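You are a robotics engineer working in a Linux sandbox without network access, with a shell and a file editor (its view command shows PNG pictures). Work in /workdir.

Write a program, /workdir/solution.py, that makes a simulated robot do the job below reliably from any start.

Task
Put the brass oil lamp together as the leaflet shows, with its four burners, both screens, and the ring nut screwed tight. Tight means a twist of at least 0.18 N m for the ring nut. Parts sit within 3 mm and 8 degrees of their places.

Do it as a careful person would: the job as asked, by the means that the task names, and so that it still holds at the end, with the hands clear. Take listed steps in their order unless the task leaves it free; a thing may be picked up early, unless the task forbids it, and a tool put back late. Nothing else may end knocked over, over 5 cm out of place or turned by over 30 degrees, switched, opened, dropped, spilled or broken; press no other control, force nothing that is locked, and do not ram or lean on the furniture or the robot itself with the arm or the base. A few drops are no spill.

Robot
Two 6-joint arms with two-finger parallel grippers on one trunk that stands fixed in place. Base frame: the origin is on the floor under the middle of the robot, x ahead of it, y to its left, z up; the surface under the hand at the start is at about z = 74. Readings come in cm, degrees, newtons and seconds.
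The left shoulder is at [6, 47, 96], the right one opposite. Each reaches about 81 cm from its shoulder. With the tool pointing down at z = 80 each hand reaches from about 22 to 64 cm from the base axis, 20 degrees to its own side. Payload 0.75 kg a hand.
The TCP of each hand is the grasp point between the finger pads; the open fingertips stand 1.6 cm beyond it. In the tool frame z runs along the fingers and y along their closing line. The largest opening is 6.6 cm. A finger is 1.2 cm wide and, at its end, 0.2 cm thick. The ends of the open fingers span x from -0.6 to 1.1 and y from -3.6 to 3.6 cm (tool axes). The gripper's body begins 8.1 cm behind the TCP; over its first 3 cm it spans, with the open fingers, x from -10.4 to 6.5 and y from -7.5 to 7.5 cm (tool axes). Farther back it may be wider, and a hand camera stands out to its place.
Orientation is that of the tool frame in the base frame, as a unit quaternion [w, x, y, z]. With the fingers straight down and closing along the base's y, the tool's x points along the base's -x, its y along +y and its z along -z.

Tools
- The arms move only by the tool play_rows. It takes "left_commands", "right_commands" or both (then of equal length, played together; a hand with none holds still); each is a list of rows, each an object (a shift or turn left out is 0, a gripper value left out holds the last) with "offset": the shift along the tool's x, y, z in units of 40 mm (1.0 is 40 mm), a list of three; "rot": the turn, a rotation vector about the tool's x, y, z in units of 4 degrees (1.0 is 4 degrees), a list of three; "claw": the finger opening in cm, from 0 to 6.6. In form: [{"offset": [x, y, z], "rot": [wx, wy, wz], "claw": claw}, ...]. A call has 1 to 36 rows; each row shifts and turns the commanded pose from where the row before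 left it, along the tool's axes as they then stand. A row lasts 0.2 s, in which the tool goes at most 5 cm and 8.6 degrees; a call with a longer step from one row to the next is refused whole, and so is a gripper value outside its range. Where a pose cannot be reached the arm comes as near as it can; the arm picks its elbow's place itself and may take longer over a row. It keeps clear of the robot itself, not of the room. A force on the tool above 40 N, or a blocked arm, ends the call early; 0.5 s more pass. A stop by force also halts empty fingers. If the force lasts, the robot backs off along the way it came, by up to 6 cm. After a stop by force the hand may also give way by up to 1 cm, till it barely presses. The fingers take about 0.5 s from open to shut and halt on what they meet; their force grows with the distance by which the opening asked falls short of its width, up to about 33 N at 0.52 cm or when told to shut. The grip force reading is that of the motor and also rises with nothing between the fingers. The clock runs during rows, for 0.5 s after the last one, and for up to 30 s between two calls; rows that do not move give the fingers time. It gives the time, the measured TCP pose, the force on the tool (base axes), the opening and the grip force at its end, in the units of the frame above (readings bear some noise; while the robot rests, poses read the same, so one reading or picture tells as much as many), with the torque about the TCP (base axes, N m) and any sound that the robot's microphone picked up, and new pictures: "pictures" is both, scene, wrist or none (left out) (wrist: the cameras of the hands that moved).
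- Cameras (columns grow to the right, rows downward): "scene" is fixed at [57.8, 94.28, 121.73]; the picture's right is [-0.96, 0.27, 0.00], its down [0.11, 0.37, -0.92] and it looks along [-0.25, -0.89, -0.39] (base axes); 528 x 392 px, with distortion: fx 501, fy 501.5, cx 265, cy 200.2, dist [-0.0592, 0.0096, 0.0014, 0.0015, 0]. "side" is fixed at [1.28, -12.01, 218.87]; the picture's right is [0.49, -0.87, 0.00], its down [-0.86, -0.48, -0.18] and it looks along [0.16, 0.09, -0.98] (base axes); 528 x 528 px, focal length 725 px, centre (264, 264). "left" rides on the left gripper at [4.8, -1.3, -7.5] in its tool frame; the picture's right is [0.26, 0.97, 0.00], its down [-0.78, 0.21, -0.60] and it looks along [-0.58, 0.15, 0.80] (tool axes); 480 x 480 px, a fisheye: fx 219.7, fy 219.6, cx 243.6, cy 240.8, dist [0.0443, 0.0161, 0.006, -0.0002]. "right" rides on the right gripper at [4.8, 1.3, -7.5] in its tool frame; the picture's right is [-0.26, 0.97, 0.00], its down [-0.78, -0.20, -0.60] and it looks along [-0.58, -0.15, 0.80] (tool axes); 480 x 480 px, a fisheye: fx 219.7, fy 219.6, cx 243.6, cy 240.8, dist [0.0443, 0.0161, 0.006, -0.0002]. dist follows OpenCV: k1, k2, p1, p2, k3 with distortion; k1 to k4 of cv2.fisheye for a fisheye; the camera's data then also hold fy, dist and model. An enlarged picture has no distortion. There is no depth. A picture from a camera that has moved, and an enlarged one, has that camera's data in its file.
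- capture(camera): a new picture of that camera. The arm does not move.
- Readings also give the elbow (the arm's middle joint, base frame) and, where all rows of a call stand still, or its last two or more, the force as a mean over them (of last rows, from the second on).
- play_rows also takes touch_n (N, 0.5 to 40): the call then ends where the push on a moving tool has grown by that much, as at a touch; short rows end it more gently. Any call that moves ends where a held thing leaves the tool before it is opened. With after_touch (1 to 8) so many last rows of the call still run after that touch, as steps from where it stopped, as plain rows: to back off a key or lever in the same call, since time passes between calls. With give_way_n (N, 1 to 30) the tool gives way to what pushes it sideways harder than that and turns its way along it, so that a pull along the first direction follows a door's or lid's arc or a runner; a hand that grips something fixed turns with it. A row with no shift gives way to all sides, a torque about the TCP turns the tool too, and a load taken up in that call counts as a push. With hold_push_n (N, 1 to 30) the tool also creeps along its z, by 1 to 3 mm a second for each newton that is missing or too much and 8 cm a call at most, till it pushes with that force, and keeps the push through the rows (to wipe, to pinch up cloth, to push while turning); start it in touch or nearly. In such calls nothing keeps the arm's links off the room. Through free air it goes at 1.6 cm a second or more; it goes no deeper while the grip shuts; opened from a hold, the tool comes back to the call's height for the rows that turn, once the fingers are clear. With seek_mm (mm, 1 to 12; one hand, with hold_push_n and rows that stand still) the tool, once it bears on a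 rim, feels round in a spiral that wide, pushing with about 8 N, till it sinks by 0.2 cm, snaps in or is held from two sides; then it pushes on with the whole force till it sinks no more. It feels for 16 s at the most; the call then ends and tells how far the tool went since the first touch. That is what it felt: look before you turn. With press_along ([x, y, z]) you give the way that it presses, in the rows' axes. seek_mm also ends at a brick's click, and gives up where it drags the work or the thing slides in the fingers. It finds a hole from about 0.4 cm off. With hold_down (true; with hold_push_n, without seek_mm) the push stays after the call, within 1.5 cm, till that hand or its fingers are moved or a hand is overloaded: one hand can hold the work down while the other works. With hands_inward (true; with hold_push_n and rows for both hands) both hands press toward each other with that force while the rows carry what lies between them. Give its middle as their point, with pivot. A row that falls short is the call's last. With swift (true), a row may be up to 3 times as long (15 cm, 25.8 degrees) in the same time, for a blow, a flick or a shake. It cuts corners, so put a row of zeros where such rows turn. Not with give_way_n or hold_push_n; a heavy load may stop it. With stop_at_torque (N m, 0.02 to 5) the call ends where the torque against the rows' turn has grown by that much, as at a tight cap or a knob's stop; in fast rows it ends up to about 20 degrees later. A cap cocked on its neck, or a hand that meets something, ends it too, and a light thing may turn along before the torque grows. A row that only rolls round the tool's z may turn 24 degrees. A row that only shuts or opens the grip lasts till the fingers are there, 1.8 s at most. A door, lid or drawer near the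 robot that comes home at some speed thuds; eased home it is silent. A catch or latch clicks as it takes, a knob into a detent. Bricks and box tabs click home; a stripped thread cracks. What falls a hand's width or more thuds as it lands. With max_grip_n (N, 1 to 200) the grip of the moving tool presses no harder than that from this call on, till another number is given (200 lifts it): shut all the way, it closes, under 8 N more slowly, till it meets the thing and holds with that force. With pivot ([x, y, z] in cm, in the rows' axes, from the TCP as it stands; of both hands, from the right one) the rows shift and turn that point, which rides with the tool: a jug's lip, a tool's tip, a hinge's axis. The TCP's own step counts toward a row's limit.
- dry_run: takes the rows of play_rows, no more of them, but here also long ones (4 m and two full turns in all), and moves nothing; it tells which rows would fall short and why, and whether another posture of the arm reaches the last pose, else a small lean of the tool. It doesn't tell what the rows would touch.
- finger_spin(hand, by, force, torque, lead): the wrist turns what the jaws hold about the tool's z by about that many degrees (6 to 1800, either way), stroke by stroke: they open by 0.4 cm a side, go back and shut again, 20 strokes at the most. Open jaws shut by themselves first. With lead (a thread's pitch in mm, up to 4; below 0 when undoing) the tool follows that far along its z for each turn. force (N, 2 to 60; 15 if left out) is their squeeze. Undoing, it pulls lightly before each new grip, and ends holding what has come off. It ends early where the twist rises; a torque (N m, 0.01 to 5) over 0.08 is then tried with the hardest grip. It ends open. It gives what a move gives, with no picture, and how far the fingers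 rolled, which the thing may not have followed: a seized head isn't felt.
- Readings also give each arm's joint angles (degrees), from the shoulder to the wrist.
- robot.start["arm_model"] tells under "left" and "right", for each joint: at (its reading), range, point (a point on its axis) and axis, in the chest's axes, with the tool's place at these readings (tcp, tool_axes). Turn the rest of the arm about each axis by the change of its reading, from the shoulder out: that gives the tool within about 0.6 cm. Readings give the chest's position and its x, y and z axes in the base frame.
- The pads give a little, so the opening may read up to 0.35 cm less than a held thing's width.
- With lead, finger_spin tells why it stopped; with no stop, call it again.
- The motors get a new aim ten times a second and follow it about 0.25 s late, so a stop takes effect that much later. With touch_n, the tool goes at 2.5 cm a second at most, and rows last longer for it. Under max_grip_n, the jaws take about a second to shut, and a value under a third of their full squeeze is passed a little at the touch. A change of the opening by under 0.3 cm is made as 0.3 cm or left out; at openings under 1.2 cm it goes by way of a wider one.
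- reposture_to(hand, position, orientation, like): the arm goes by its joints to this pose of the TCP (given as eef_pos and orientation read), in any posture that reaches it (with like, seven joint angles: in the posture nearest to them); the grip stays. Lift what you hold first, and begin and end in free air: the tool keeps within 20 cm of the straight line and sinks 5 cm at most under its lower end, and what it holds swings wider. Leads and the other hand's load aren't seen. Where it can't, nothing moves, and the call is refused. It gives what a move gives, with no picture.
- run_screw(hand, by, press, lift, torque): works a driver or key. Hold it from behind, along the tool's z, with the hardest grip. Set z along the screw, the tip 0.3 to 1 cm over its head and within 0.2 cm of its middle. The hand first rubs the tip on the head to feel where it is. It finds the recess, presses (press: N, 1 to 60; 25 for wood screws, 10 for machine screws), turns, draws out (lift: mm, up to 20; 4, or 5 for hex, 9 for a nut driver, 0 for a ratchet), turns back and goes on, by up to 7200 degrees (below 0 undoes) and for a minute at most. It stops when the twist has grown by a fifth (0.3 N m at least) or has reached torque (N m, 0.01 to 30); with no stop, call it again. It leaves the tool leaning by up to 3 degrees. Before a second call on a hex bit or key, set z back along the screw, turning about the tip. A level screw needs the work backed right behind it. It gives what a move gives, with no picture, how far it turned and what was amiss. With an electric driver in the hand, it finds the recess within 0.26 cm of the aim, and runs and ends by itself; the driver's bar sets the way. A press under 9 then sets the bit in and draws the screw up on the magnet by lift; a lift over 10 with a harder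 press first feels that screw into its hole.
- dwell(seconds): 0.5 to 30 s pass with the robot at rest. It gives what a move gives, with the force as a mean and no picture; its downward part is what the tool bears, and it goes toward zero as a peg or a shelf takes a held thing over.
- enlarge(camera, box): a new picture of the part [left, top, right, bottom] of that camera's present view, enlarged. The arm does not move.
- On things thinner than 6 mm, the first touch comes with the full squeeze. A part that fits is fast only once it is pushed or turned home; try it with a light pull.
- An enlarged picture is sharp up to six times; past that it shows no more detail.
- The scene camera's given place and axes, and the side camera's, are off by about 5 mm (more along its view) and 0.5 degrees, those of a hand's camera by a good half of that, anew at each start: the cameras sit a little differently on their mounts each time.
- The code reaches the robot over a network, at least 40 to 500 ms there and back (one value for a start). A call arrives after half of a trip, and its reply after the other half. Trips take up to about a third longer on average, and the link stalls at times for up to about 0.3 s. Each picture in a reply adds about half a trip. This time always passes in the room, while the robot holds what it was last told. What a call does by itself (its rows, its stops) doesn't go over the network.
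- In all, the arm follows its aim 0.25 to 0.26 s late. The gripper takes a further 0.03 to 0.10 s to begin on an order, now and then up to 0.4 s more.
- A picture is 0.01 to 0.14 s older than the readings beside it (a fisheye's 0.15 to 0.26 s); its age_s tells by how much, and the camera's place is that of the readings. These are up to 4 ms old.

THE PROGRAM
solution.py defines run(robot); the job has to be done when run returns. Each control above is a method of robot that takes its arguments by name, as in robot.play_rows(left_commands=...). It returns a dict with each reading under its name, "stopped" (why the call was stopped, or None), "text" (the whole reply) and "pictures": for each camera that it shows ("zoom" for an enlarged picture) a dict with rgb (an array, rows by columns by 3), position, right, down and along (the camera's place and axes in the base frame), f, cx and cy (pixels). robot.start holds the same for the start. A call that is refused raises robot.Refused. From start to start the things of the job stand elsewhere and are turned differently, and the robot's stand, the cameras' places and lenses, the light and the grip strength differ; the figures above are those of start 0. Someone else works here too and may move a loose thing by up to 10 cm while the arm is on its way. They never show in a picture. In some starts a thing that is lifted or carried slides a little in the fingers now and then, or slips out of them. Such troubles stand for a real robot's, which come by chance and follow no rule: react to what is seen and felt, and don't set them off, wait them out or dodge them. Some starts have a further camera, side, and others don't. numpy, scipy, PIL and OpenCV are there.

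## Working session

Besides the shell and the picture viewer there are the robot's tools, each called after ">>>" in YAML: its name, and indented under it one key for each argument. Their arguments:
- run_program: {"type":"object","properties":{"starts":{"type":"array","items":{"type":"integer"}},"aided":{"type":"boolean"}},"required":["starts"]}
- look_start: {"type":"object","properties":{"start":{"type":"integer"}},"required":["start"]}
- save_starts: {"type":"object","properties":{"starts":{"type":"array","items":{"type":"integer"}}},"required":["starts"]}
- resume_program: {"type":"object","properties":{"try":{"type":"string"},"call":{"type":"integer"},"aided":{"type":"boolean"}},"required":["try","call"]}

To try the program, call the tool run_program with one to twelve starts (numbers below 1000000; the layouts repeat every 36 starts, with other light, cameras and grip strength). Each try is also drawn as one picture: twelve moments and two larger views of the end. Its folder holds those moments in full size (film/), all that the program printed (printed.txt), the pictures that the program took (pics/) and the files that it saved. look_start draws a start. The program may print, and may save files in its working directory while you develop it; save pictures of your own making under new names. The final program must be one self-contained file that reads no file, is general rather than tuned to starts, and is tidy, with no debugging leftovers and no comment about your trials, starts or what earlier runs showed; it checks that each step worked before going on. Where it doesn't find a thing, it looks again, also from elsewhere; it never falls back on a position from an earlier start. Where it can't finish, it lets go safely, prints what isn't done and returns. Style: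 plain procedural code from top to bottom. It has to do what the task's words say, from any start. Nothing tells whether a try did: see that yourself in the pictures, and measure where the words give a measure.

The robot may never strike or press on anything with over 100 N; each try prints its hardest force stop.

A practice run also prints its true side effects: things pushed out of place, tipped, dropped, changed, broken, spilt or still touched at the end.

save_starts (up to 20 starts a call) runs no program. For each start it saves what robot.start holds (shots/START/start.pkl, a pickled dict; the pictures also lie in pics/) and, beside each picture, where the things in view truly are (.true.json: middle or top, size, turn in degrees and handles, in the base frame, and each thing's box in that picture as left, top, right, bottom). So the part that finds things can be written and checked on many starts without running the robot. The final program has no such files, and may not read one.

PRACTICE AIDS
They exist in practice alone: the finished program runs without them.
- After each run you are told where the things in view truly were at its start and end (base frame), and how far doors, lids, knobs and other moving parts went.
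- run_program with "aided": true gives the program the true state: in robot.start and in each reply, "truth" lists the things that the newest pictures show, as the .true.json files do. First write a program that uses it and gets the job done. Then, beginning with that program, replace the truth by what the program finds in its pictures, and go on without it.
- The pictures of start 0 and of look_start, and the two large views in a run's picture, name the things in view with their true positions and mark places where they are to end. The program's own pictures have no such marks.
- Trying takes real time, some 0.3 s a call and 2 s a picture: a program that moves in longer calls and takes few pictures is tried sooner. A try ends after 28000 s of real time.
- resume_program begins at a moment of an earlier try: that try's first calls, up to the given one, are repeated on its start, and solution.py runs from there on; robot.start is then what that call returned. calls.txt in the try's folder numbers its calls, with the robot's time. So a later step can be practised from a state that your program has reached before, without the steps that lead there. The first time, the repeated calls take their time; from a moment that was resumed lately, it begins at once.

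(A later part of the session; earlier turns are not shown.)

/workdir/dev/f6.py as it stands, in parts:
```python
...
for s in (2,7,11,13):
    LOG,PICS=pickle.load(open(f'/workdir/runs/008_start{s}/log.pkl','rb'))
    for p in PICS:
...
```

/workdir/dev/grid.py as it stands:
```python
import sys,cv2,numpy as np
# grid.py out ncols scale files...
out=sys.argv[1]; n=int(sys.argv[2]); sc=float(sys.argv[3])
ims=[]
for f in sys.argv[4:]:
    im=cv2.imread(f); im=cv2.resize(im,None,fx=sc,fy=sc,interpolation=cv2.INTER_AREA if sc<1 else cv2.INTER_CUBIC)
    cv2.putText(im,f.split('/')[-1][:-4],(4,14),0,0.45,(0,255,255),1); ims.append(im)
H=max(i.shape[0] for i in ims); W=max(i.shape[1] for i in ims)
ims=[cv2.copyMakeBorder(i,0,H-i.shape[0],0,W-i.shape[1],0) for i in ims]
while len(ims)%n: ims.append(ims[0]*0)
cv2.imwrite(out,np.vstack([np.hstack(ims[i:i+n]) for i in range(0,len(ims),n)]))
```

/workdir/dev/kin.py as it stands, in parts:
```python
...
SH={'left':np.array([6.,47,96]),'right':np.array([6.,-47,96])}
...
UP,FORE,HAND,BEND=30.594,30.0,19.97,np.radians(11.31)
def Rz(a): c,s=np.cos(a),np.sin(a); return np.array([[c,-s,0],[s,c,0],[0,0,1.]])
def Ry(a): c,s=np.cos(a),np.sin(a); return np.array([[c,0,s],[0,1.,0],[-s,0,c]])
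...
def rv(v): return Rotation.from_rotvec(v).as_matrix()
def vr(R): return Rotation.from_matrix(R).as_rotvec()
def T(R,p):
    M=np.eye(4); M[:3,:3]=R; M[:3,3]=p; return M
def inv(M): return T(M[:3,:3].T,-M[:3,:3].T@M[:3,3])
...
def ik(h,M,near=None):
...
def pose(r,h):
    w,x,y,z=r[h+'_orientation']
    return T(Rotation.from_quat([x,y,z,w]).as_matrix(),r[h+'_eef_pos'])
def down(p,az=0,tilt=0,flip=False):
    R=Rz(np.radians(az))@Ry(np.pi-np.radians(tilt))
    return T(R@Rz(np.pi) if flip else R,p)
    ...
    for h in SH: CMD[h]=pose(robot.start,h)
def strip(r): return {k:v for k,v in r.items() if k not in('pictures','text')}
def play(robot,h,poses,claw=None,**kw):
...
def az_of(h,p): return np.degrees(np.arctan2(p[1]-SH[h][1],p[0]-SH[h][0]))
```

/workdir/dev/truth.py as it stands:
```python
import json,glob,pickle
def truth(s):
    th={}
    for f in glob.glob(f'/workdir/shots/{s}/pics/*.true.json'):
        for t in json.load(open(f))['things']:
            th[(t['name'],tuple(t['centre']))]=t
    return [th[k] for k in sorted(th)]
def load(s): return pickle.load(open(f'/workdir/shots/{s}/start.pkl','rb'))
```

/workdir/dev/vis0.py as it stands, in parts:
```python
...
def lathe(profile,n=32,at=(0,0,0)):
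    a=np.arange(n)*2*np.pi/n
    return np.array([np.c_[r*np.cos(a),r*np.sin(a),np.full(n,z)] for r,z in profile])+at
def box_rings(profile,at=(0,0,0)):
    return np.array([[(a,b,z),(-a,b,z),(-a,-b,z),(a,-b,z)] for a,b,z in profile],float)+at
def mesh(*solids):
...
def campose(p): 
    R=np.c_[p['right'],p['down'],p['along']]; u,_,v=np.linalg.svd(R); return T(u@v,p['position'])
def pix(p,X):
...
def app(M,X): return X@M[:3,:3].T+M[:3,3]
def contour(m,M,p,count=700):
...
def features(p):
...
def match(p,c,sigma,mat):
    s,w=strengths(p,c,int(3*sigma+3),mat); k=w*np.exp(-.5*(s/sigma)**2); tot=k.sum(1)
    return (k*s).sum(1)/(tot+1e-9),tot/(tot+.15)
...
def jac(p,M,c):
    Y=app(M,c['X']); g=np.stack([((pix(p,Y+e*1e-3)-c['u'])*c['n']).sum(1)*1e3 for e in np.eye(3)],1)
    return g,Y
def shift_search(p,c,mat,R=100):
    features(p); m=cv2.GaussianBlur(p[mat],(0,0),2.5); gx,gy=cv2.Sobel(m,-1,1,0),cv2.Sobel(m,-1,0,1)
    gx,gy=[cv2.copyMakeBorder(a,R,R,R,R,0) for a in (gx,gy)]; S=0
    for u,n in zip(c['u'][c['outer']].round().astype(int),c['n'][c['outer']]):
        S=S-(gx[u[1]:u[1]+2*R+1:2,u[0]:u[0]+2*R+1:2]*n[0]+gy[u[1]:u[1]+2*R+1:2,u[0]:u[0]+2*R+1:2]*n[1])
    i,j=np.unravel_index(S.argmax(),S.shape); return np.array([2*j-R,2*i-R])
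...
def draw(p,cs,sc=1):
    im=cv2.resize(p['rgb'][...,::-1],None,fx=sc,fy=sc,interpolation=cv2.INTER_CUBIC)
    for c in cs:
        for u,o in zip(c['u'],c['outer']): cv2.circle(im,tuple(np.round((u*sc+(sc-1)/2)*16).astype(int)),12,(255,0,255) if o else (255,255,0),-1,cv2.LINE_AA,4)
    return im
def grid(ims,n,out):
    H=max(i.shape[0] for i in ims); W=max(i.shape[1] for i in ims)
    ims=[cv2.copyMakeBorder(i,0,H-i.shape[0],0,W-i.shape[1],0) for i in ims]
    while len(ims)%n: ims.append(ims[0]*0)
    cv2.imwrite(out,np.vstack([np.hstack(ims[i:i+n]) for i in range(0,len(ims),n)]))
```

View /workdir/dev/g.png

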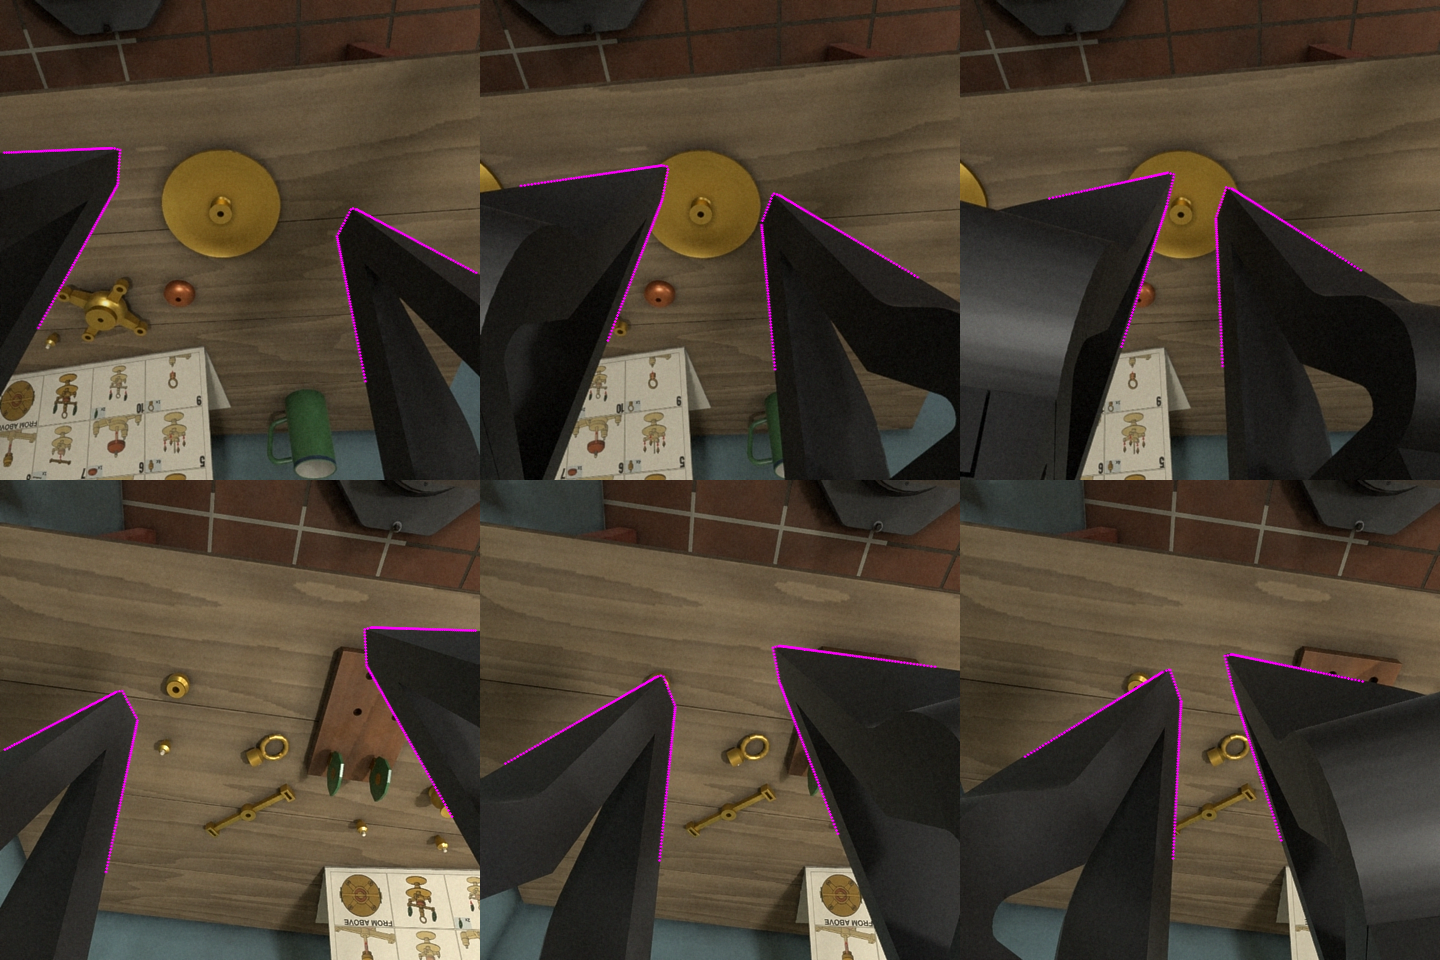

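```bash
cd /workdir; ls runs/007_start5/*.png | tr '\n' ' '; python dev/grid.py dev/g.png 3 1.2 runs/008_start{2,7,11,13}/screen_scene.png runs/007_start5/*screen*.png; python - <<'E'
import sys; sys.path.insert(0,'dev')
from truth import *
for s in (5,7):
    for t in truth(s):
        if any(k in t['name'] for k in('screen','holder','leaflet','foot')): print(s,{k:v for k,v in t.items() if k!='box'})
print({k:{a:round(float(b),2) for a,b in v.items()} for k,v in pickle.load(open('dev/P1.pkl','rb')).items()})
E
```

```text
runs/007_start5/00_dish_0.png runs/007_start5/00_dish_1.png runs/007_start5/01_lid_0.png runs/007_start5/01_lid_1.png runs/007_start5/02_font_0.png runs/007_start5/02_font_1.png runs/007_start5/03_stem_0.png runs/007_start5/03_stem_1.png runs/007_start5/04_nut_0.png runs/007_start5/04_nut_1.png runs/007_start5/05_foot_0.png runs/007_start5/05_foot_tip.png runs/007_start5/06_burner_0.png runs/007_start5/06_burner_1.png runs/007_start5/07_burner_0.png runs/007_start5/07_burner_1.png runs/007_start5/08_screen_0.png runs/007_start5/08_screen_1.png runs/007_start5/09_spacer_0.png runs/007_start5/09_spacer_1.png runs/007_start5/10_screen_0.png runs/007_start5/10_screen_1.png runs/007_start5/11_burner_0.png runs/007_start5/11_burner_1.png runs/007_start5/12_bracket_0.png runs/007_start5/12_bracket_1.png runs/007_start5/13_burner_0.png runs/007_start5/13_burner_1.png runs/007_start5/film.png 5 {'name': 'burner holder', 'centre': [42.8, -14.2, 74.8], 'size': [11.5, 18.5, 1.7], 'yaw': -90.0, 'tilt': 0, 'foot_top_z': [74.0, 75.7]}
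5 {'name': 'green screen', 'centre': [48.5, -17.5, 78.2], 'size': [0.4, 5.6, 7.3], 'yaw': -90.0, 'tilt': 0, 'foot_top_z': [74.6, 81.9]}
5 {'name': 'green screen', 'centre': [48.5, -11.5, 78.2], 'size': [0.4, 5.6, 7.3], 'yaw': -90.0, 'tilt': 0, 'foot_top_z': [74.6, 81.9]}
5 {'name': 'lamp foot', 'centre': [47.2, 4.6, 84.5], 'size': [12.4, 12.1, 21.1], 'yaw': 54.0, 'tilt': 0, 'foot_top_z': [74.0, 95.1]}
5 {'name': 'screen bracket', 'centre': [50.1, -26.1, 74.7], 'size': [16.2, 2.4, 1.5], 'yaw': 163.0, 'tilt': 0, 'foot_top_z': [74.0, 75.5]}
7 {'name': 'burner holder', 'centre': [42.8, -19.2, 74.8], 'size': [11.5, 18.5, 1.7], 'yaw': -90.0, 'tilt': 0, 'foot_top_z': [74.0, 75.7]}
7 {'name': 'green screen', 'centre': [48.5, -22.5, 78.2], 'size': [0.4, 5.6, 7.3], 'yaw': -90.0, 'tilt': 0, 'foot_top_z': [74.6, 81.9]}
7 {'name': 'green screen', 'centre': [48.5, -16.5, 78.2], 'size': [0.4, 5.6, 7.3], 'yaw': -90.0, 'tilt': 0, 'foot_top_z': [74.6, 81.9]}
7 {'name': 'lamp foot', 'centre': [36.5, 0.0, 84.5], 'size': [12.4, 12.1, 21.1], 'yaw': 162.0, 'tilt': 0, 'foot_top_z': [74.0, 95.1]}
7 {'name': 'screen bracket', 'centre': [61.8, -32.3, 74.7], 'size': [16.2, 2.4, 1.5], 'yaw': 133.0, 'tilt': 0, 'foot_top_z': [74.0, 75.5]}
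{'stem': {'r0': 1.5, 'z0': 0.39, 'r1': 1.05, 'z1': 0.75, 'r2': 1.58, 'z2': 1.29, 'r3': 1.78, 'z3': 1.84, 'r4': 1.65, 'z4': 2.6, 'r5': 0.83, 'z5': 3.84, 'r6': 1.39, 'z6': 4.2, 'H': 4.5, 'h': 0.44}, 'spacer': {'r0': 1.09, 'z0': 0.29, 'r1': 0.85, 'z1': 0.61, 'r2': 1.39, 'z2': 0.9, 'z3': 1.81, 'r4': 0.97, 'z4': 2.16, 'r5': 1.1, 'z5': 2.41, 'H': 2.7, 'h': 0.44}, 'lid': {'r0': 2.4, 'z0': 0.8, 'r1': 2.2, 'z1': 1.14, 'r2': 1.56, 'z2': 1.56, 'r3': 0.8, 'z3': 1.75, 'H': 1.79, 'h': 0.44}, 'burner': {'r0': 0.29, 'r1': 0.46, 'z1': 0.2, 'z2': 1.09, 'R': 0.79, 'z3': 2.19, 'r4': 0.32, 'z4': 2.57, 'w': 0.27, 'H': 3.18}, 'foot': {'R': 6.2, 'z0': 0.56, 'z1': 1.96, 'c': 1.59, 'z2': 1.97, 'r': 0.38, 'z3': 20.64, 't': 0.19, 'H': 21.1}, 'dish': {'R': 7.58, 'z0': 0.89, 'z1': 0.9, 'z2': 0.77, 'c': 1.4, 'H': 2.36, 'h': 0.43}, 'font': {'r0': 1.6, 'r1': 2.79, 'z1': 0.66, 'r2': 3.31, 'z2': 2.05, 'r3': 2.88, 'z3': 2.92, 'c': 2.21, 'z4': 3.3, 'H': 4.2, 'h': 0.44, 'S': 6.21, 'so': 0.95, 'si': 0.49, 's0': 1.78, 's1': 3.1, 'a0': 0.95, 'a1': 0.7, 'b0': 0.77, 'b1': 1.61, 't0': 2.68, 't1': 2.81}, 'bracket': {'c': 1.2, 'H': 1.47, 'h': 0.44, 'S': 7.5, 'a': 0.58, 'b': 1.18, 'e': 1.41, 'sa': 0.26, 'sb': 0.86, 'w': 0.45, 'z0': 0.05, 'z1': 0.98}, 'nut': {'R': 1.19, 'z1': 1.51, 'r2': 0.58, 'z2': 2.08, 'cs': 0.59, 'Z': 3.91, 'RR': 1.77, 't': 0.34}}
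```

View /workdir/dev/g.png

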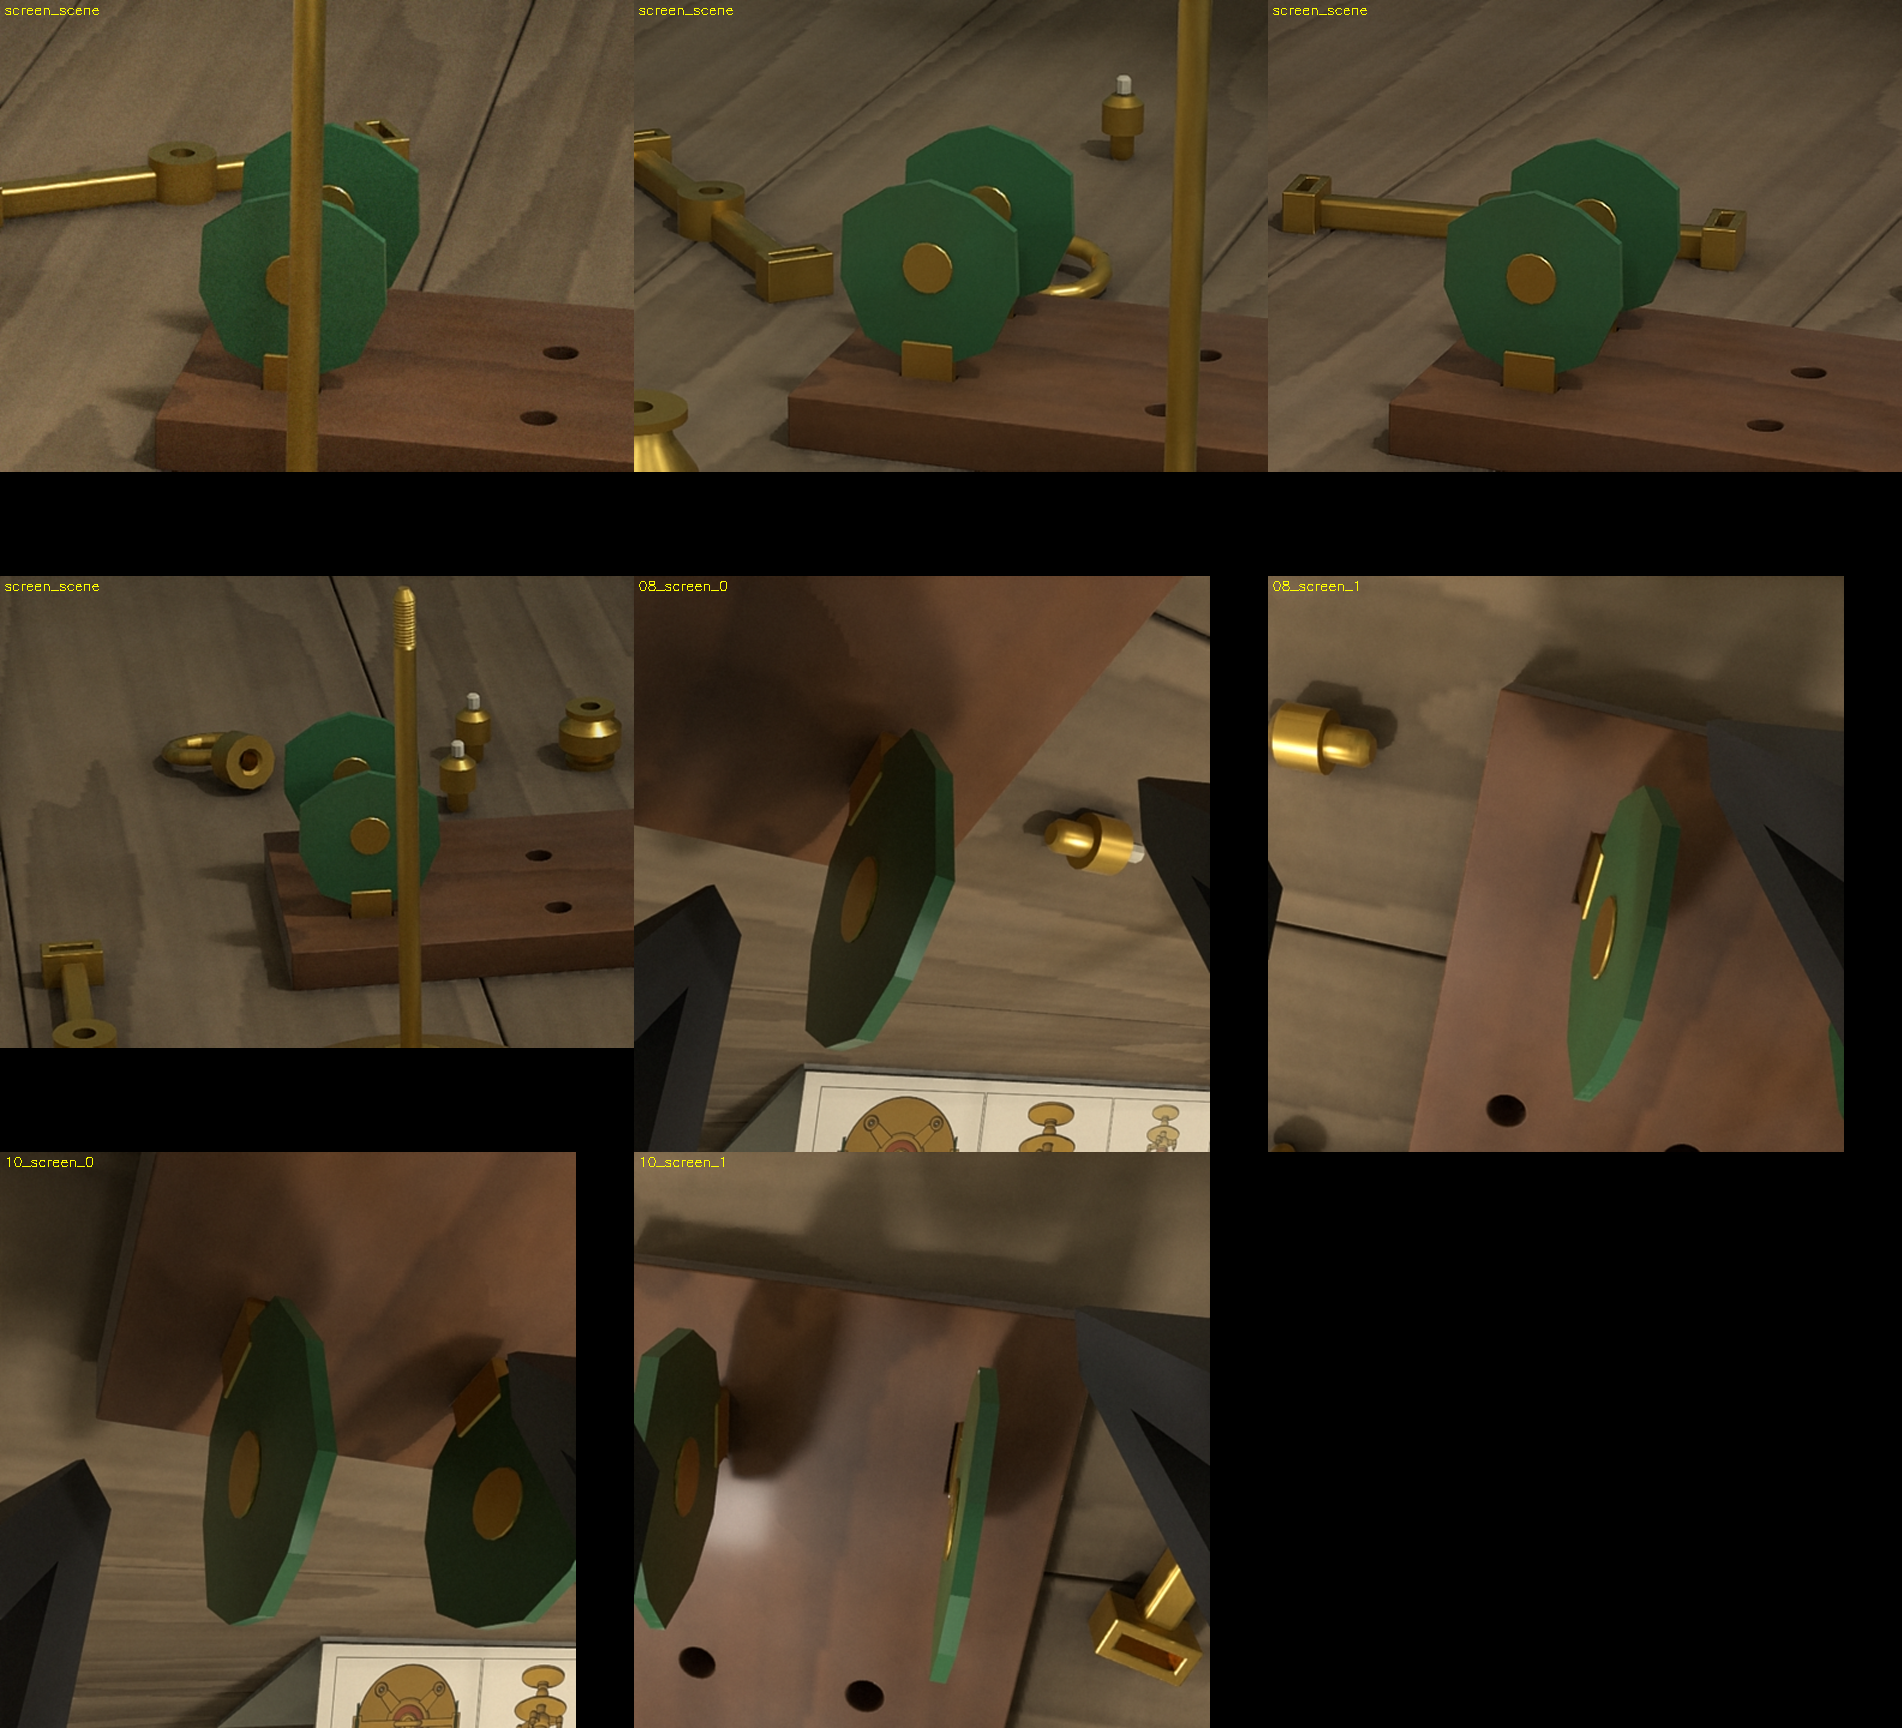

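```bash
cd /workdir/dev; cat > f7.py <<'E'
from vis0 import *
from truth import *
np.set_printoptions(precision=2,suppress=True,linewidth=200)
H0=np.zeros((400,500)); H1=np.zeros((400,500)); H2=np.zeros((400,500)); med=[]
def tablecol(p):
    im=cv2.GaussianBlur(p['rgb'].astype(np.float32),(0,0),0.8)
    g=np.stack(np.meshgrid(np.arange(28,58,1.),np.arange(-45,45,1.),[74.]),-1).reshape(-1,3)
    u=pix(p,app(inv(campose(p)),g)).round().astype(int); u=u[(u[:,0]>60)&(u[:,0]<420)&(u[:,1]>30)&(u[:,1]<200)]
    return np.median(np.log(im[u[:,1],u[:,0]]+4),0),im
for s in range(36):
    for h in SH:
        p=load(s)['pictures'][h]; m,im=tablecol(p); L=np.log(im+4).reshape(-1,3)
        med.append([m.mean(),(m[0]+m[1])/2-m[2],m[0]-m[1]])
        for H,A in((H0,L),(H1,L-m+np.log([100,80,55]))):
            k=L.mean(1)>3.2; y=(A[k,0]+A[k,1])/2-A[k,2]; r=A[k,0]-A[k,1]
            H+=np.histogram2d(-r,y,[400,500],[[-1.1,.9],[-.5,2]])[0]
        A=L-m+np.log([100,80,55]); y=(A[:,0]+A[:,1])/2-A[:,2]
        H2+=np.histogram2d(-A.mean(1),y,[400,500],[[-6,-2],[-.5,2]])[0]
med=np.array(med); print(med.mean(0),med.std(0),med.min(0),med.max(0))
o=[]
for H in(H0,H1,H2):
    im=cv2.applyColorMap((np.log1p(H)/np.log1p(H.max())*255).astype(np.uint8),cv2.COLORMAP_TURBO)
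    for v in np.arange(-.5,2,.25): cv2.putText(im,'%.2f'%v,(int((v+.5)*200),395),0,.35,(255,255,255)); im[380:,int((v+.5)*200)]=255
    for v in np.arange(-.8,1.1,.2): cv2.putText(im,'%.1f'%(v if H is not H2 else 6-(1.1-v)*2),(0,int((1.1-v)*200)+3),0,.35,(255,255,255))
    o.append(im)
cv2.imwrite('g.png',np.hstack(o))
for s in(2,7):
    LOG,PICS=pickle.load(open(f'/workdir/runs/008_start{s}/log.pkl','rb'))
    a=np.array([tablecol(p)[0] for p in PICS if p['name'].startswith('left_0')]); print(np.c_[a.mean(1),(a[:,0]+a[:,1])/2-a[:,2],a[:,0]-a[:,1]].T)
E
python f7.py 2>&1 | tail
```

```text
[4.55 0.43 0.18] [0.1  0.05 0.02] [4.27 0.34 0.12] [4.72 0.57 0.23]
[[4.67 4.64 4.5  4.52 4.49 4.36 4.41 4.48 4.58 4.57]
 [0.49 0.48 0.53 0.54 0.48 0.51 0.52 0.57 0.55 0.49]
 [0.2  0.21 0.21 0.21 0.21 0.27 0.27 0.26 0.21 0.21]]
[[4.53 4.48 4.5  4.48 4.47 4.15 4.54 4.55 4.53 4.29]
 [0.43 0.44 0.5  0.42 0.43 0.55 0.43 0.43 0.53 0.5 ]
 [0.17 0.18 0.17 0.17 0.17 0.25 0.17 0.17 0.18 0.17]]
```

View /workdir/dev/g.png

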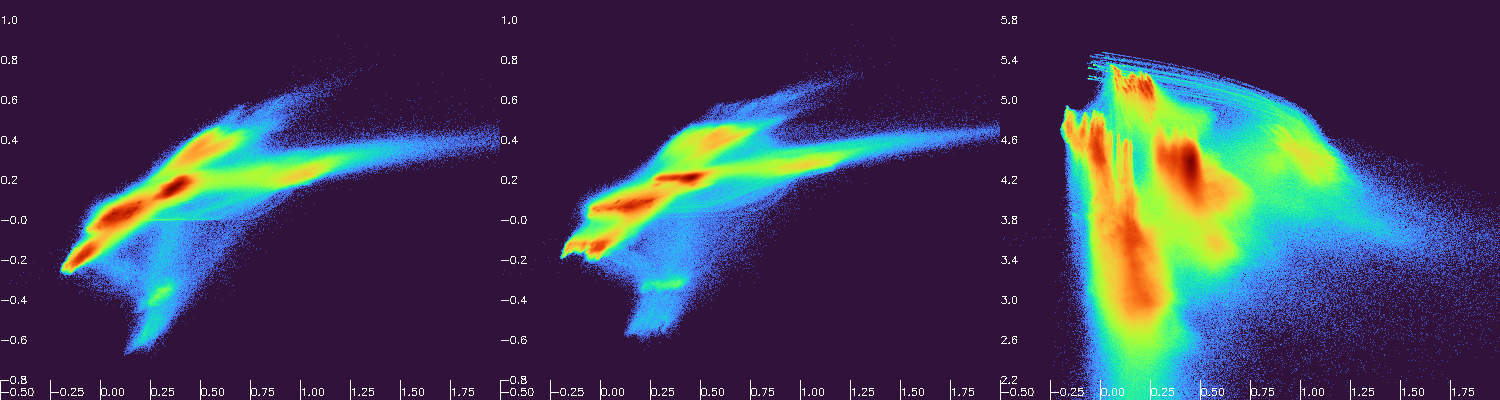

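```bash
cd /workdir/dev; python - <<'E'
from vis0 import *
from truth import *
np.set_printoptions(precision=3,suppress=True,linewidth=200)
for h in SH:
    a=np.array([(lambda K:np.r_[K[:3,3],np.degrees(vr(K[:3,:3]))])(inv(pose(load(s),h))@campose(load(s)['pictures'][h])) for s in range(36)]); print('start',h,a.mean(0),a.std(0))
    for s in (2,7,11):
        LOG,PICS=pickle.load(open(f'/workdir/runs/008_start{s}/log.pkl','rb'))
        a=np.array([(lambda K:np.r_[K[:3,3],np.degrees(vr(K[:3,:3]))])(inv(pose(p['read'],h))@campose(p)) for p in PICS if p['cam']==h]); print(s,h,a.mean(0),a.std(0))
L=[x for x in LOG if x[0]=='left'][8:30]
for h,C,r in L: print(r['t'],r['left_eef_pos'],r['left_orientation'],r['right_eef_pos'],r['right_orientation'],r['left_torque'],r['right_torque'])
E
```

```text
start left [  4.825  -1.271  -7.427 -31.162 -23.954  72.424] [0.057 0.051 0.019 0.074 0.083 0.069]
2 left [  4.811  -1.275  -7.426 -31.18  -23.978  72.403] [0.046 0.042 0.018 0.115 0.086 0.049]
7 left [  4.834  -1.287  -7.427 -31.169 -23.99   72.431] [0.065 0.053 0.019 0.069 0.045 0.054]
11 left [  4.807  -1.288  -7.426 -31.204 -23.98   72.364] [0.03  0.052 0.014 0.101 0.087 0.062]
start right [  4.814   1.284  -7.459 -25.667 -33.38  100.787] [0.041 0.048 0.014 0.097 0.066 0.055]
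2 right [  4.831   1.266  -7.459 -25.726 -33.395 100.734] [0.031 0.04  0.02  0.087 0.106 0.053]
7 right [  4.831   1.309  -7.456 -25.69  -33.379 100.793] [0.033 0.04  0.014 0.055 0.054 0.04 ]
11 right [  4.837   1.277  -7.464 -25.729 -33.37  100.718] [0.04  0.036 0.016 0.077 0.089 0.049]
34.2 [29.61, 25.6, 100.37] [0.13, 0.041, 0.991, -0.004] [24.97, -34.91, 107.94] [0.0, -0.172, 0.985, 0.002] [0.18, 0.31, 0.12] [0.08, -0.04, -0.01]
35.2 [29.6, 25.61, 100.36] [0.13, 0.041, 0.991, -0.004] [24.97, -34.91, 107.95] [0.0, -0.172, 0.985, 0.002] [0.15, 0.21, 0.08] [0.06, -0.05, -0.02]
43.6 [32.07, 28.82, 101.25] [0.029, 0.843, 0.535, 0.051] [24.94, -34.95, 108.01] [0.001, -0.172, 0.985, 0.002] [-0.19, -0.25, -0.03] [0.02, -0.01, -0.01]
49.6 [33.71, 31.18, 101.74] [0.007, 0.994, -0.111, 0.007] [24.93, -34.96, 108.03] [0.001, -0.172, 0.985, 0.002] [-0.08, -0.29, 0.04] [-0.01, 0.01, -0.04]
50.6 [33.73, 31.17, 101.75] [0.007, 0.994, -0.111, 0.007] [24.93, -34.96, 108.03] [0.001, -0.172, 0.985, 0.002] [-0.08, -0.31, 0.0] [0.04, -0.01, -0.03]
59.0 [35.93, 22.83, 104.55] [0.007, 0.618, 0.786, -0.001] [24.92, -34.97, 108.05] [0.001, -0.172, 0.985, 0.002] [-0.27, -0.18, -0.04] [0.01, -0.02, -0.01]
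64.6 [35.83, 17.13, 105.71] [0.003, 0.016, 1.0, -0.005] [24.92, -34.98, 108.06] [0.001, -0.172, 0.985, 0.002] [0.18, 0.26, 0.02] [0.03, -0.02, -0.02]
65.5 [35.83, 17.13, 105.7] [0.003, 0.016, 1.0, -0.005] [24.91, -34.98, 108.06] [0.001, -0.172, 0.985, 0.002] [0.12, 0.26, -0.07] [0.02, 0.01, 0.0]
72.3 [41.68, 27.35, 105.15] [0.006, 0.799, -0.601, -0.007] [24.92, -34.96, 108.05] [0.001, -0.172, 0.985, 0.002] [0.14, 0.3, -0.06] [0.0, 0.02, -0.02]
73.3 [41.67, 27.36, 105.15] [0.005, 0.799, -0.601, -0.006] [24.92, -34.96, 108.05] [0.001, -0.172, 0.985, 0.002] [0.1, 0.27, -0.04] [0.01, -0.02, 0.0]
81.7 [30.79, 32.17, 105.18] [-0.007, 0.159, 0.987, -0.002] [24.91, -34.97, 108.06] [0.001, -0.172, 0.985, 0.002] [0.2, 0.24, 0.01] [0.02, 0.03, 0.0]
84.5 [28.01, 33.44, 104.4] [-0.004, 0.423, 0.906, -0.003] [24.91, -34.97, 108.07] [0.002, -0.172, 0.985, 0.002] [0.1, 0.13, 0.04] [0.02, 0.0, 0.0]
85.5 [28.0, 33.45, 104.4] [-0.003, 0.423, 0.906, -0.004] [24.91, -34.97, 108.07] [0.002, -0.172, 0.985, 0.002] [0.08, 0.09, 0.0] [0.02, 0.0, -0.02]
89.5 [47.47, 15.56, 101.53] [0.112, 0.419, 0.9, -0.053] [24.91, -34.97, 108.07] [0.002, -0.172, 0.985, 0.002] [0.28, 0.16, -0.03] [0.0, 0.0, 0.01]
90.5 [47.49, 15.53, 101.55] [0.112, 0.419, 0.9, -0.053] [24.91, -34.97, 108.07] [0.002, -0.172, 0.985, 0.002] [0.18, 0.21, -0.01] [0.03, 0.0, -0.01]
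95.1 [30.79, -1.81, 103.27] [0.094, 0.877, 0.439, -0.17] [24.91, -34.97, 108.08] [0.002, -0.172, 0.985, 0.002] [-0.18, -0.22, 0.17] [-0.01, 0.01, -0.01]
96.1 [30.78, -1.82, 103.28] [0.094, 0.877, 0.439, -0.17] [24.91, -34.97, 108.08] [0.002, -0.172, 0.985, 0.002] [-0.21, -0.17, 0.19] [0.04, -0.01, 0.0]
100.9 [36.06, 6.43, 104.08] [-0.034, 0.944, 0.069, 0.322] [24.9, -34.97, 108.08] [0.002, -0.172, 0.985, 0.002] [0.18, 0.21, 0.2] [-0.01, 0.01, 0.01]
102.0 [36.06, 6.44, 104.1] [-0.034, 0.944, 0.068, 0.322] [24.9, -34.98, 108.08] [0.002, -0.172, 0.985, 0.002] [0.17, 0.18, 0.2] [0.0, -0.01, -0.03]
106.8 [42.93, 20.71, 104.48] [0.101, 0.773, 0.609, -0.144] [24.9, -34.98, 108.09] [0.002, -0.172, 0.985, 0.002] [-0.05, -0.29, 0.06] [-0.01, -0.01, 0.0]
107.8 [42.92, 20.72, 104.5] [0.101, 0.773, 0.609, -0.144] [24.9, -34.98, 108.09] [0.002, -0.172, 0.985, 0.002] [-0.05, -0.3, 0.06] [0.01, 0.02, -0.06]
115.8 [44.49, 33.44, 99.38] [-0.014, -0.155, 0.988, -0.002] [24.9, -34.98, 108.09] [0.002, -0.172, 0.985, 0.002] [0.06, 0.24, -0.02] [-0.01, 0.01, 0.0]
```

```bash
cd /workdir/dev; python - <<'E'
from vis0 import *
from truth import *
for s in range(36):
    out=[]
    for t in truth(s):
        if any(k in t['name'] for k in('holder','leaflet')): continue
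        c=np.array(t['centre'],float); c[2]=min(c[2],80) if 'foot' not in t['name'] else 85
        h='left' if c[1]>0 else 'right'; need=None
        for tl in range(0,91,5):
            M=down(c,az_of(h,c),tl); M[:3,3]-=M[:3,2]*.8; q=ik(h,M)
            if q is not None and np.linalg.norm(M[:3,3]-M[:3,2]*HAND-SH[h])<59.5 and q[1]<np.radians(68): need=tl; break
        if need is None or need>=25: out.append('%s(%.0f,%.0f):%s'%(t['name'].split()[-1],c[0],c[1],need)+(' yaw%d az%d'%(t['yaw'],az_of(h,c)) if t['tilt'] or 'bracket' in t['name'] or 'screen' in t['name'] else ''))
    ho=[t for t in truth(s) if 'holder' in t['name']][0]; f=[t for t in truth(s) if 'foot' in t['name']][0]
    print(s,'H',ho['centre'][:2],ho['yaw'],'F',f['centre'][:2],' '.join(out))
p=load(0)['pictures']['side']
for u in [(380,378),(100,215),(200,272)]:
    d=p['along']+p['right']*(u[0]-p['cx'])/p['f']+p['down']*(u[1]-p['cy'])/p['f']; print(p['position']+d*(83.3-p['position'][2])/d[2])
E
```

```text
0 H [31.5, -15.7] -87.0 F [27.6, -0.4] 
1 H [34.6, -12.0] -76.0 F [52.6, 7.1] 
2 H [35.3, -7.6] -91.0 F [38.2, 9.9] nut(61,-6):30 yaw72 az36
3 H [43.1, -13.4] -87.0 F [51.1, 3.4] burner(62,6):35
4 H [33.8, -18.5] -77.0 F [49.0, 1.0] 
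5 H [42.8, -14.2] -90.0 F [47.2, 4.6] 
6 H [40.9, -17.0] -74.0 F [45.8, 4.6] bracket(61,-10):25 yaw91 az34
7 H [42.8, -19.2] -90.0 F [36.5, 0.0] burner(63,-0):None
8 H [42.0, -8.1] -94.0 F [49.3, 9.8] 
9 H [38.8, -23.7] -88.0 F [51.6, -6.8] 
10 H [45.3, -15.9] -92.0 F [52.9, 2.9] 
11 H [42.5, -13.4] -88.0 F [53.4, 5.4] nut(65,-16):25 yaw65 az27
12 H [43.1, -26.4] -91.0 F [38.8, 3.8] stem(58,1):35 font(70,24):25 nut(66,-10):35 yaw34 az31
13 H [37.1, -8.2] -91.0 F [43.5, 9.0] bracket(55,2):25 yaw-90 az-42
14 H [41.4, -10.7] -98.0 F [56.7, 7.6] burner(61,-6):30
15 H [39.8, -13.3] -88.0 F [38.4, 6.1] 
16 H [49.8, -23.6] -98.0 F [39.2, 9.0] nut(58,-5):25 yaw132 az38
17 H [37.8, -24.2] -90.0 F [40.7, -2.9] 
18 H [31.4, -22.3] -91.0 F [27.1, -4.3] 
19 H [36.9, -8.7] -90.0 F [40.6, 7.7] 
20 H [37.3, -12.5] -98.0 F [42.0, 5.8] burner(56,1):30
21 H [43.1, -23.4] -121.0 F [54.6, 4.6] 
22 H [39.1, -12.9] -80.0 F [36.8, 2.6] bracket(58,-4):25 yaw-73 az39
23 H [38.0, -21.1] -90.0 F [30.3, 4.6] 
24 H [39.8, -17.0] -89.0 F [36.4, -2.1] burner(58,-3):30
25 H [49.3, -17.7] -93.0 F [50.4, 5.7] spacer(63,-10):25
26 H [50.4, -22.6] -94.0 F [50.1, -1.8] bracket(64,-8):35 yaw87 az33
27 H [35.2, -13.0] -78.0 F [34.8, 9.9] 
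28 H [37.8, -24.2] -90.0 F [39.9, -9.3] 
29 H [37.6, -7.6] -92.0 F [39.7, 10.7] burner(59,0):40
30 H [38.5, -9.6] -93.0 F [41.9, 5.4] 
31 H [37.8, -19.2] -90.0 F [46.7, 0.0] 
32 H [43.8, -13.0] -90.0 F [52.4, 2.7] 
33 H [37.0, -18.6] -93.0 F [45.6, -1.8] bracket(56,-2):25 yaw-83 az41
34 H [39.7, -18.2] -84.0 F [52.4, 0.1] 
35 H [35.8, -13.9] -91.0 F [41.7, 3.0] 
[ 14.94240884 -28.89963143  83.3       ]
[15.78333511 32.48618341 83.3       ]
[15.67645302 10.0992767  83.3       ]
```

```bash
cd /workdir/dev; python - <<'E'
from vis0 import *
from truth import *
for s in (4,5,34):
    for t in truth(s):
        if 'wick' in t['name']: print(s,t['centre'],t['size'],t['yaw'],t['tilt'],t['foot_top_z'])
E
cat f2.py; ls ../runs/005_start1/*.png | head -30
```

```text
4 [40.0, -26.1, 74.8] [1.6, 1.6, 3.2] 13.0 90 [73.8, 75.7]
4 [44.3, -29.4, 75.6] [1.6, 1.6, 3.2] 124.0 0 [74.0, 77.2]
4 [48.1, -42.0, 75.6] [1.6, 1.6, 3.2] -51.0 0 [74.0, 77.2]
4 [63.4, -19.5, 75.6] [1.6, 1.6, 3.2] 121.0 0 [74.0, 77.2]
5 [31.2, -24.5, 75.6] [1.6, 1.6, 3.2] 97.0 0 [74.0, 77.2]
5 [35.4, -4.5, 75.6] [1.6, 1.6, 3.2] -9.0 0 [74.0, 77.2]
5 [49.7, -5.2, 74.8] [1.6, 1.6, 3.2] -180.0 90 [73.7, 75.9]
5 [54.6, -33.7, 75.6] [1.6, 1.6, 3.2] -89.0 0 [74.0, 77.2]
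34 [28.0, -5.7, 75.6] [1.6, 1.6, 3.2] 40.0 0 [74.0, 77.2]
34 [35.6, -9.7, 74.8] [1.6, 1.6, 3.2] -4.0 90 [73.8, 75.7]
34 [40.5, 8.0, 75.6] [1.6, 1.6, 3.2] 83.0 0 [74.0, 77.2]
34 [51.4, 12.8, 75.6] [1.6, 1.6, 3.2] 147.0 0 [74.0, 77.2]
from models0 import *
from truth import truth
import json,glob
res=pickle.load(open('res1.pkl','rb'))
views={n:[] for n in P0}
for n,p,M in res:
    if 'tip' in p['name']: continue
    views[n].append([p,M,None])
# fixed-camera enlargements of start 1
T1=truth(1); key={'lamp_foot':'foot','baluster_stem':'stem','drip_dish':'dish','oil_font':'font','copper_lid':'lid','screen_bracket':'bracket','ball_spacer':'spacer','ring_nut':'nut','wick_burner':'burner'}
L=open('/workdir/runs/005_start1/printed.txt').read().split('\n')[1:23]
for i,l in enumerate(L):
    name=l.split()[0]; base,cam=name.rsplit('_',1)
    if base not in key: continue
    n=key[base]; p=json.load(open('/workdir/runs/005_start1/pics/%03d_zoom.json'%(i+1))); p={k:np.array(v) if isinstance(v,list) else v for k,v in p.items()}
    p['rgb']=cv2.imread('/workdir/runs/005_start1/%s.png'%name)[...,::-1].copy(); p['name']=name
    t=[t for t in T1 if t['name']==base.replace('_',' ')][0]; C=campose(p); m=build(n,P0[n]); mat='copper' if n=='lid' else 'brass'
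    best=None
    for yaw in ([0] if n not in('font','bracket','nut') else [0,90] if n=='bracket' else [0,45] if n=='font' else range(0,360,15)):
        R=Rz(np.radians(t['yaw']+yaw))@Rx(np.radians(t['tilt'])); H=6.1 if n=='nut' else P0[n]['H']
        O=T(R,np.array(t['centre'])-R[:,2]*H/2)
        if n!='nut': O[2,3]=74
        M0=inv(C)@O
        d=shift_search(p,contour(m,M0,p),mat,60); M=M0.copy(); M[:2,3]+=d*M[2,3]/p['f']
        q=match(p,contour(m,M,p),3,mat)[1].mean()
        if best is None or q>best[0]: best=(q,M,yaw)
    print(name,best[0],best[2],t['yaw']); views[n].append([p,best[1],best[1].copy()])
FIX={'stem':['H'],'spacer':[],'lid':['r0'],'burner':['R'],'foot':['H'],'dish':['R'],'font':['H'],'bracket':[],'nut':['R']}
out={}
for n,vs in views.items():
    q=dict(P0[n]); keys=list(q); mat='copper' if n=='lid' else 'brass'; K=len(keys); q0=np.array(list(q.values()))
    for sg in (7,7,6,6,5,5,4,4,3,3,2.5,2,2,2,1.5,1.5,1.5,1.2,1.2):
        m=build(n,q); dV=[(build(n,{**q,k:q[k]+1e-3})['V']-m['V'])*1e3 for k in keys]
        N=K+6*len(vs); Hh=np.zeros((N,N)); b=np.zeros(N); cs=[]
        pw=np.array([3000 if k in FIX[n] else 20. for k in keys]); Hh[:K,:K]+=np.diag(pw); b[:K]+=pw*(q0-np.array(list(q.values())))
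        for i,(p,M,M0) in enumerate(vs):
            c=contour(m,M,p); r,w=match(p,c,sg,mat); g,Y=jac(p,M,c); cs.append(c); w=w/sg**2*.3
            J=np.zeros((len(r),N)); J[:,K+6*i:K+6*i+6]=np.c_[g,np.cross(Y-M[:3,3],g)]
            for j in range(K): J[:,j]=(((dV[j][c['ia']]*(1-c['t'])+dV[j][c['ib']]*c['t'])@M[:3,:3].T)*g).sum(1)
            Hh+=J.T@(J*w[:,None]); b+=J.T@(w*r); sl=slice(K+6*i,K+6*i+6); Hh[sl,sl]+=np.diag([1,1,1,100,100,100])
            if M0 is not None:
                W=np.array([0,0,10]+[1e4 if n!='nut' else 10]*3); Hh[sl,sl]+=np.diag(W); b[sl]+=W*np.r_[M0[:3,3]-M[:3,3],vr(M0[:3,:3]@M[:3,:3].T)]
        x=np.linalg.solve(Hh,b)
        for j,k in enumerate(keys): q[k]+=x[j]
        for i,v in enumerate(vs): y=x[K+6*i:K+6*i+6]; v[1]=T(rv(y[3:])@v[1][:3,:3],v[1][:3,3]+y[:3])
    out[n]={k:round(float(v),3) for k,v in q.items()}; print(n,out[n])
    grid([draw(v[0],[c]) for v,c in list(zip(vs,cs))[-4:]],4,'fit_%s.png'%n)
pickle.dump(out,open('P1.pkl','wb'))
../runs/005_start1/ball_spacer_scene.png
../runs/005_start1/ball_spacer_side.png
../runs/005_start1/baluster_stem_scene.png
../runs/005_start1/baluster_stem_side.png
../runs/005_start1/burner_holder_scene.png
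../runs/005_start1/burner_holder_side.png
../runs/005_start1/copper_lid_scene.png
../runs/005_start1/copper_lid_side.png
../runs/005_start1/drip_dish_scene.png
../runs/005_start1/drip_dish_side.png
../runs/005_start1/film.png
../runs/005_start1/green_screen_scene.png
../runs/005_start1/green_screen_side.png
../runs/005_start1/lamp_foot_scene.png
../runs/005_start1/lamp_foot_side.png
../runs/005_start1/oil_font_scene.png
../runs/005_start1/oil_font_side.png
../runs/005_start1/ring_nut_scene.png
../runs/005_start1/ring_nut_side.png
../runs/005_start1/screen_bracket_scene.png
../runs/005_start1/screen_bracket_side.png
../runs/005_start1/wick_burner_scene.png
../runs/005_start1/wick_burner_side.png
```

```bash
cd /workdir/dev; cat > f8.py <<'E'
from vis0 import *
Q=dict(y0=.8,z0=1.7,y1=2.0,z1=2.5,y2=2.8,z2=4.3,y3=2.7,z3=6.,y4=1.5,z4=7.,H=7.3,t=.15,tw=.8,tt=.19,tz=2.3,br=.8,bz=4.6)
def build(q):
    g=type('o',(),q); half=[(g.y0,g.z0),(g.y1,g.z1),(g.y2,g.z2),(g.y3,g.z3),(g.y4,g.z4)]
    o=np.array(half+[(0,g.H)]+[(-y,z) for y,z in half[::-1]]); c=np.array([0,4.5])
    plate=np.array([np.c_[np.full(11,x),c+(o-c)*k] for x,k in((-g.t,0),(-g.t,1),(g.t,1),(g.t,0))])
    return mesh(plate,box_rings([(g.tt,g.tw,1.2),(g.tt,g.tw,g.tz),(0,0,g.tz)]),lathe([(0,-.2),(g.br,-.2),(g.br,.2),(0,.2)],16)@Ry(np.pi/2).T+[0,0,g.bz])
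vs=[]
for run,names in (('008_start7',['screen_scene']),('008_start11',['screen_scene']),('008_start2',['screen_scene']),('007_start5',['08_screen_0','08_screen_1','10_screen_0','10_screen_1'])):
    LOG,PICS=pickle.load(open(f'/workdir/runs/{run}/log.pkl','rb')); s=int(run.split('start')[1])
    from truth import truth
    ts=sorted([t for t in truth(s) if 'green' in t['name']],key=lambda t:-t['centre'][1])
    for p in PICS:
        if p['name'] in names:
            features(p); p['sc']=np.maximum(p['green'],p['brass']); t=ts[1 if p['name'][:2]=='10' else 0]
            M=inv(campose(p))@T(Rz(np.radians(t['yaw'])),t['centre'][:2]+[74.6]); m=build(Q)
            d=shift_search(p,contour(m,M,p),'green',40 if 'scene' in p['name'] else 100); M[:2,3]+=d*M[2,3]/p['f']; vs.append([p,M,M.copy()])
keys=list(Q); K=len(keys); q0=np.array(list(Q.values())); q=Q
for it,sg in enumerate((9,9,7,7,6,6,5,5,4,4,3,3,2.5,2,2,2,1.5,1.5,1.5,1.2,1.2)):
    m=build(q); dV=[(build({**q,k:q[k]+1e-3})['V']-m['V'])*1e3 for k in keys]
    N=K+6*len(vs); Hh=np.zeros((N,N)); b=np.zeros(N); cs=[]
    pw=np.array([3000 if k in('H','y2') or it<4 else 20. for k in keys]); Hh[:K,:K]+=np.diag(pw); b[:K]+=pw*(q0-np.array(list(q.values())))
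    for i,(p,M,M0) in enumerate(vs):
        c=contour(m,M,p); r,w=match(p,c,sg,'sc'); g,Y=jac(p,M,c); cs.append(c); w=w/sg**2*.3
        J=np.zeros((len(r),N)); J[:,K+6*i:K+6*i+6]=np.c_[g,np.cross(Y-M[:3,3],g)]
        for j in range(K): J[:,j]=(((dV[j][c['ia']]*(1-c['t'])+dV[j][c['ib']]*c['t'])@M[:3,:3].T)*g).sum(1)
        Hh+=J.T@(J*w[:,None]); b+=J.T@(w*r); sl=slice(K+6*i,K+6*i+6)
        W=np.array([0.01,0.01,3]+[1e4 if 'scene' in p['name'] else 300]*3); Hh[sl,sl]+=np.diag(W); b[sl]+=W*np.r_[M0[:3,3]-M[:3,3],vr(M0[:3,:3]@M[:3,:3].T)]
    x=np.linalg.solve(Hh,b)
    for j,k in enumerate(keys): q[k]+=x[j]
    for i,v in enumerate(vs): y=x[K+6*i:K+6*i+6]; v[1]=T(rv(y[3:])@v[1][:3,:3],v[1][:3,3]+y[:3])
print({k:round(float(v),2) for k,v in q.items()})
grid([draw(v[0],[c]) for v,c in zip(vs,cs)]+[cv2.imread('/workdir/runs/005_start1/lamp_foot_scene.png')],4,'g.png')
E
python f8.py
```

```text
{'y0': 0.84, 'z0': 1.66, 'y1': 2.01, 'z1': 2.2, 'y2': 2.81, 'z2': 4.03, 'y3': 2.71, 'z3': 6.01, 'y4': 1.39, 'z4': 6.93, 'H': 7.31, 't': 0.15, 'tw': 0.82, 'tt': 0.16, 'tz': 2.19, 'br': 0.81, 'bz': 4.6}
```

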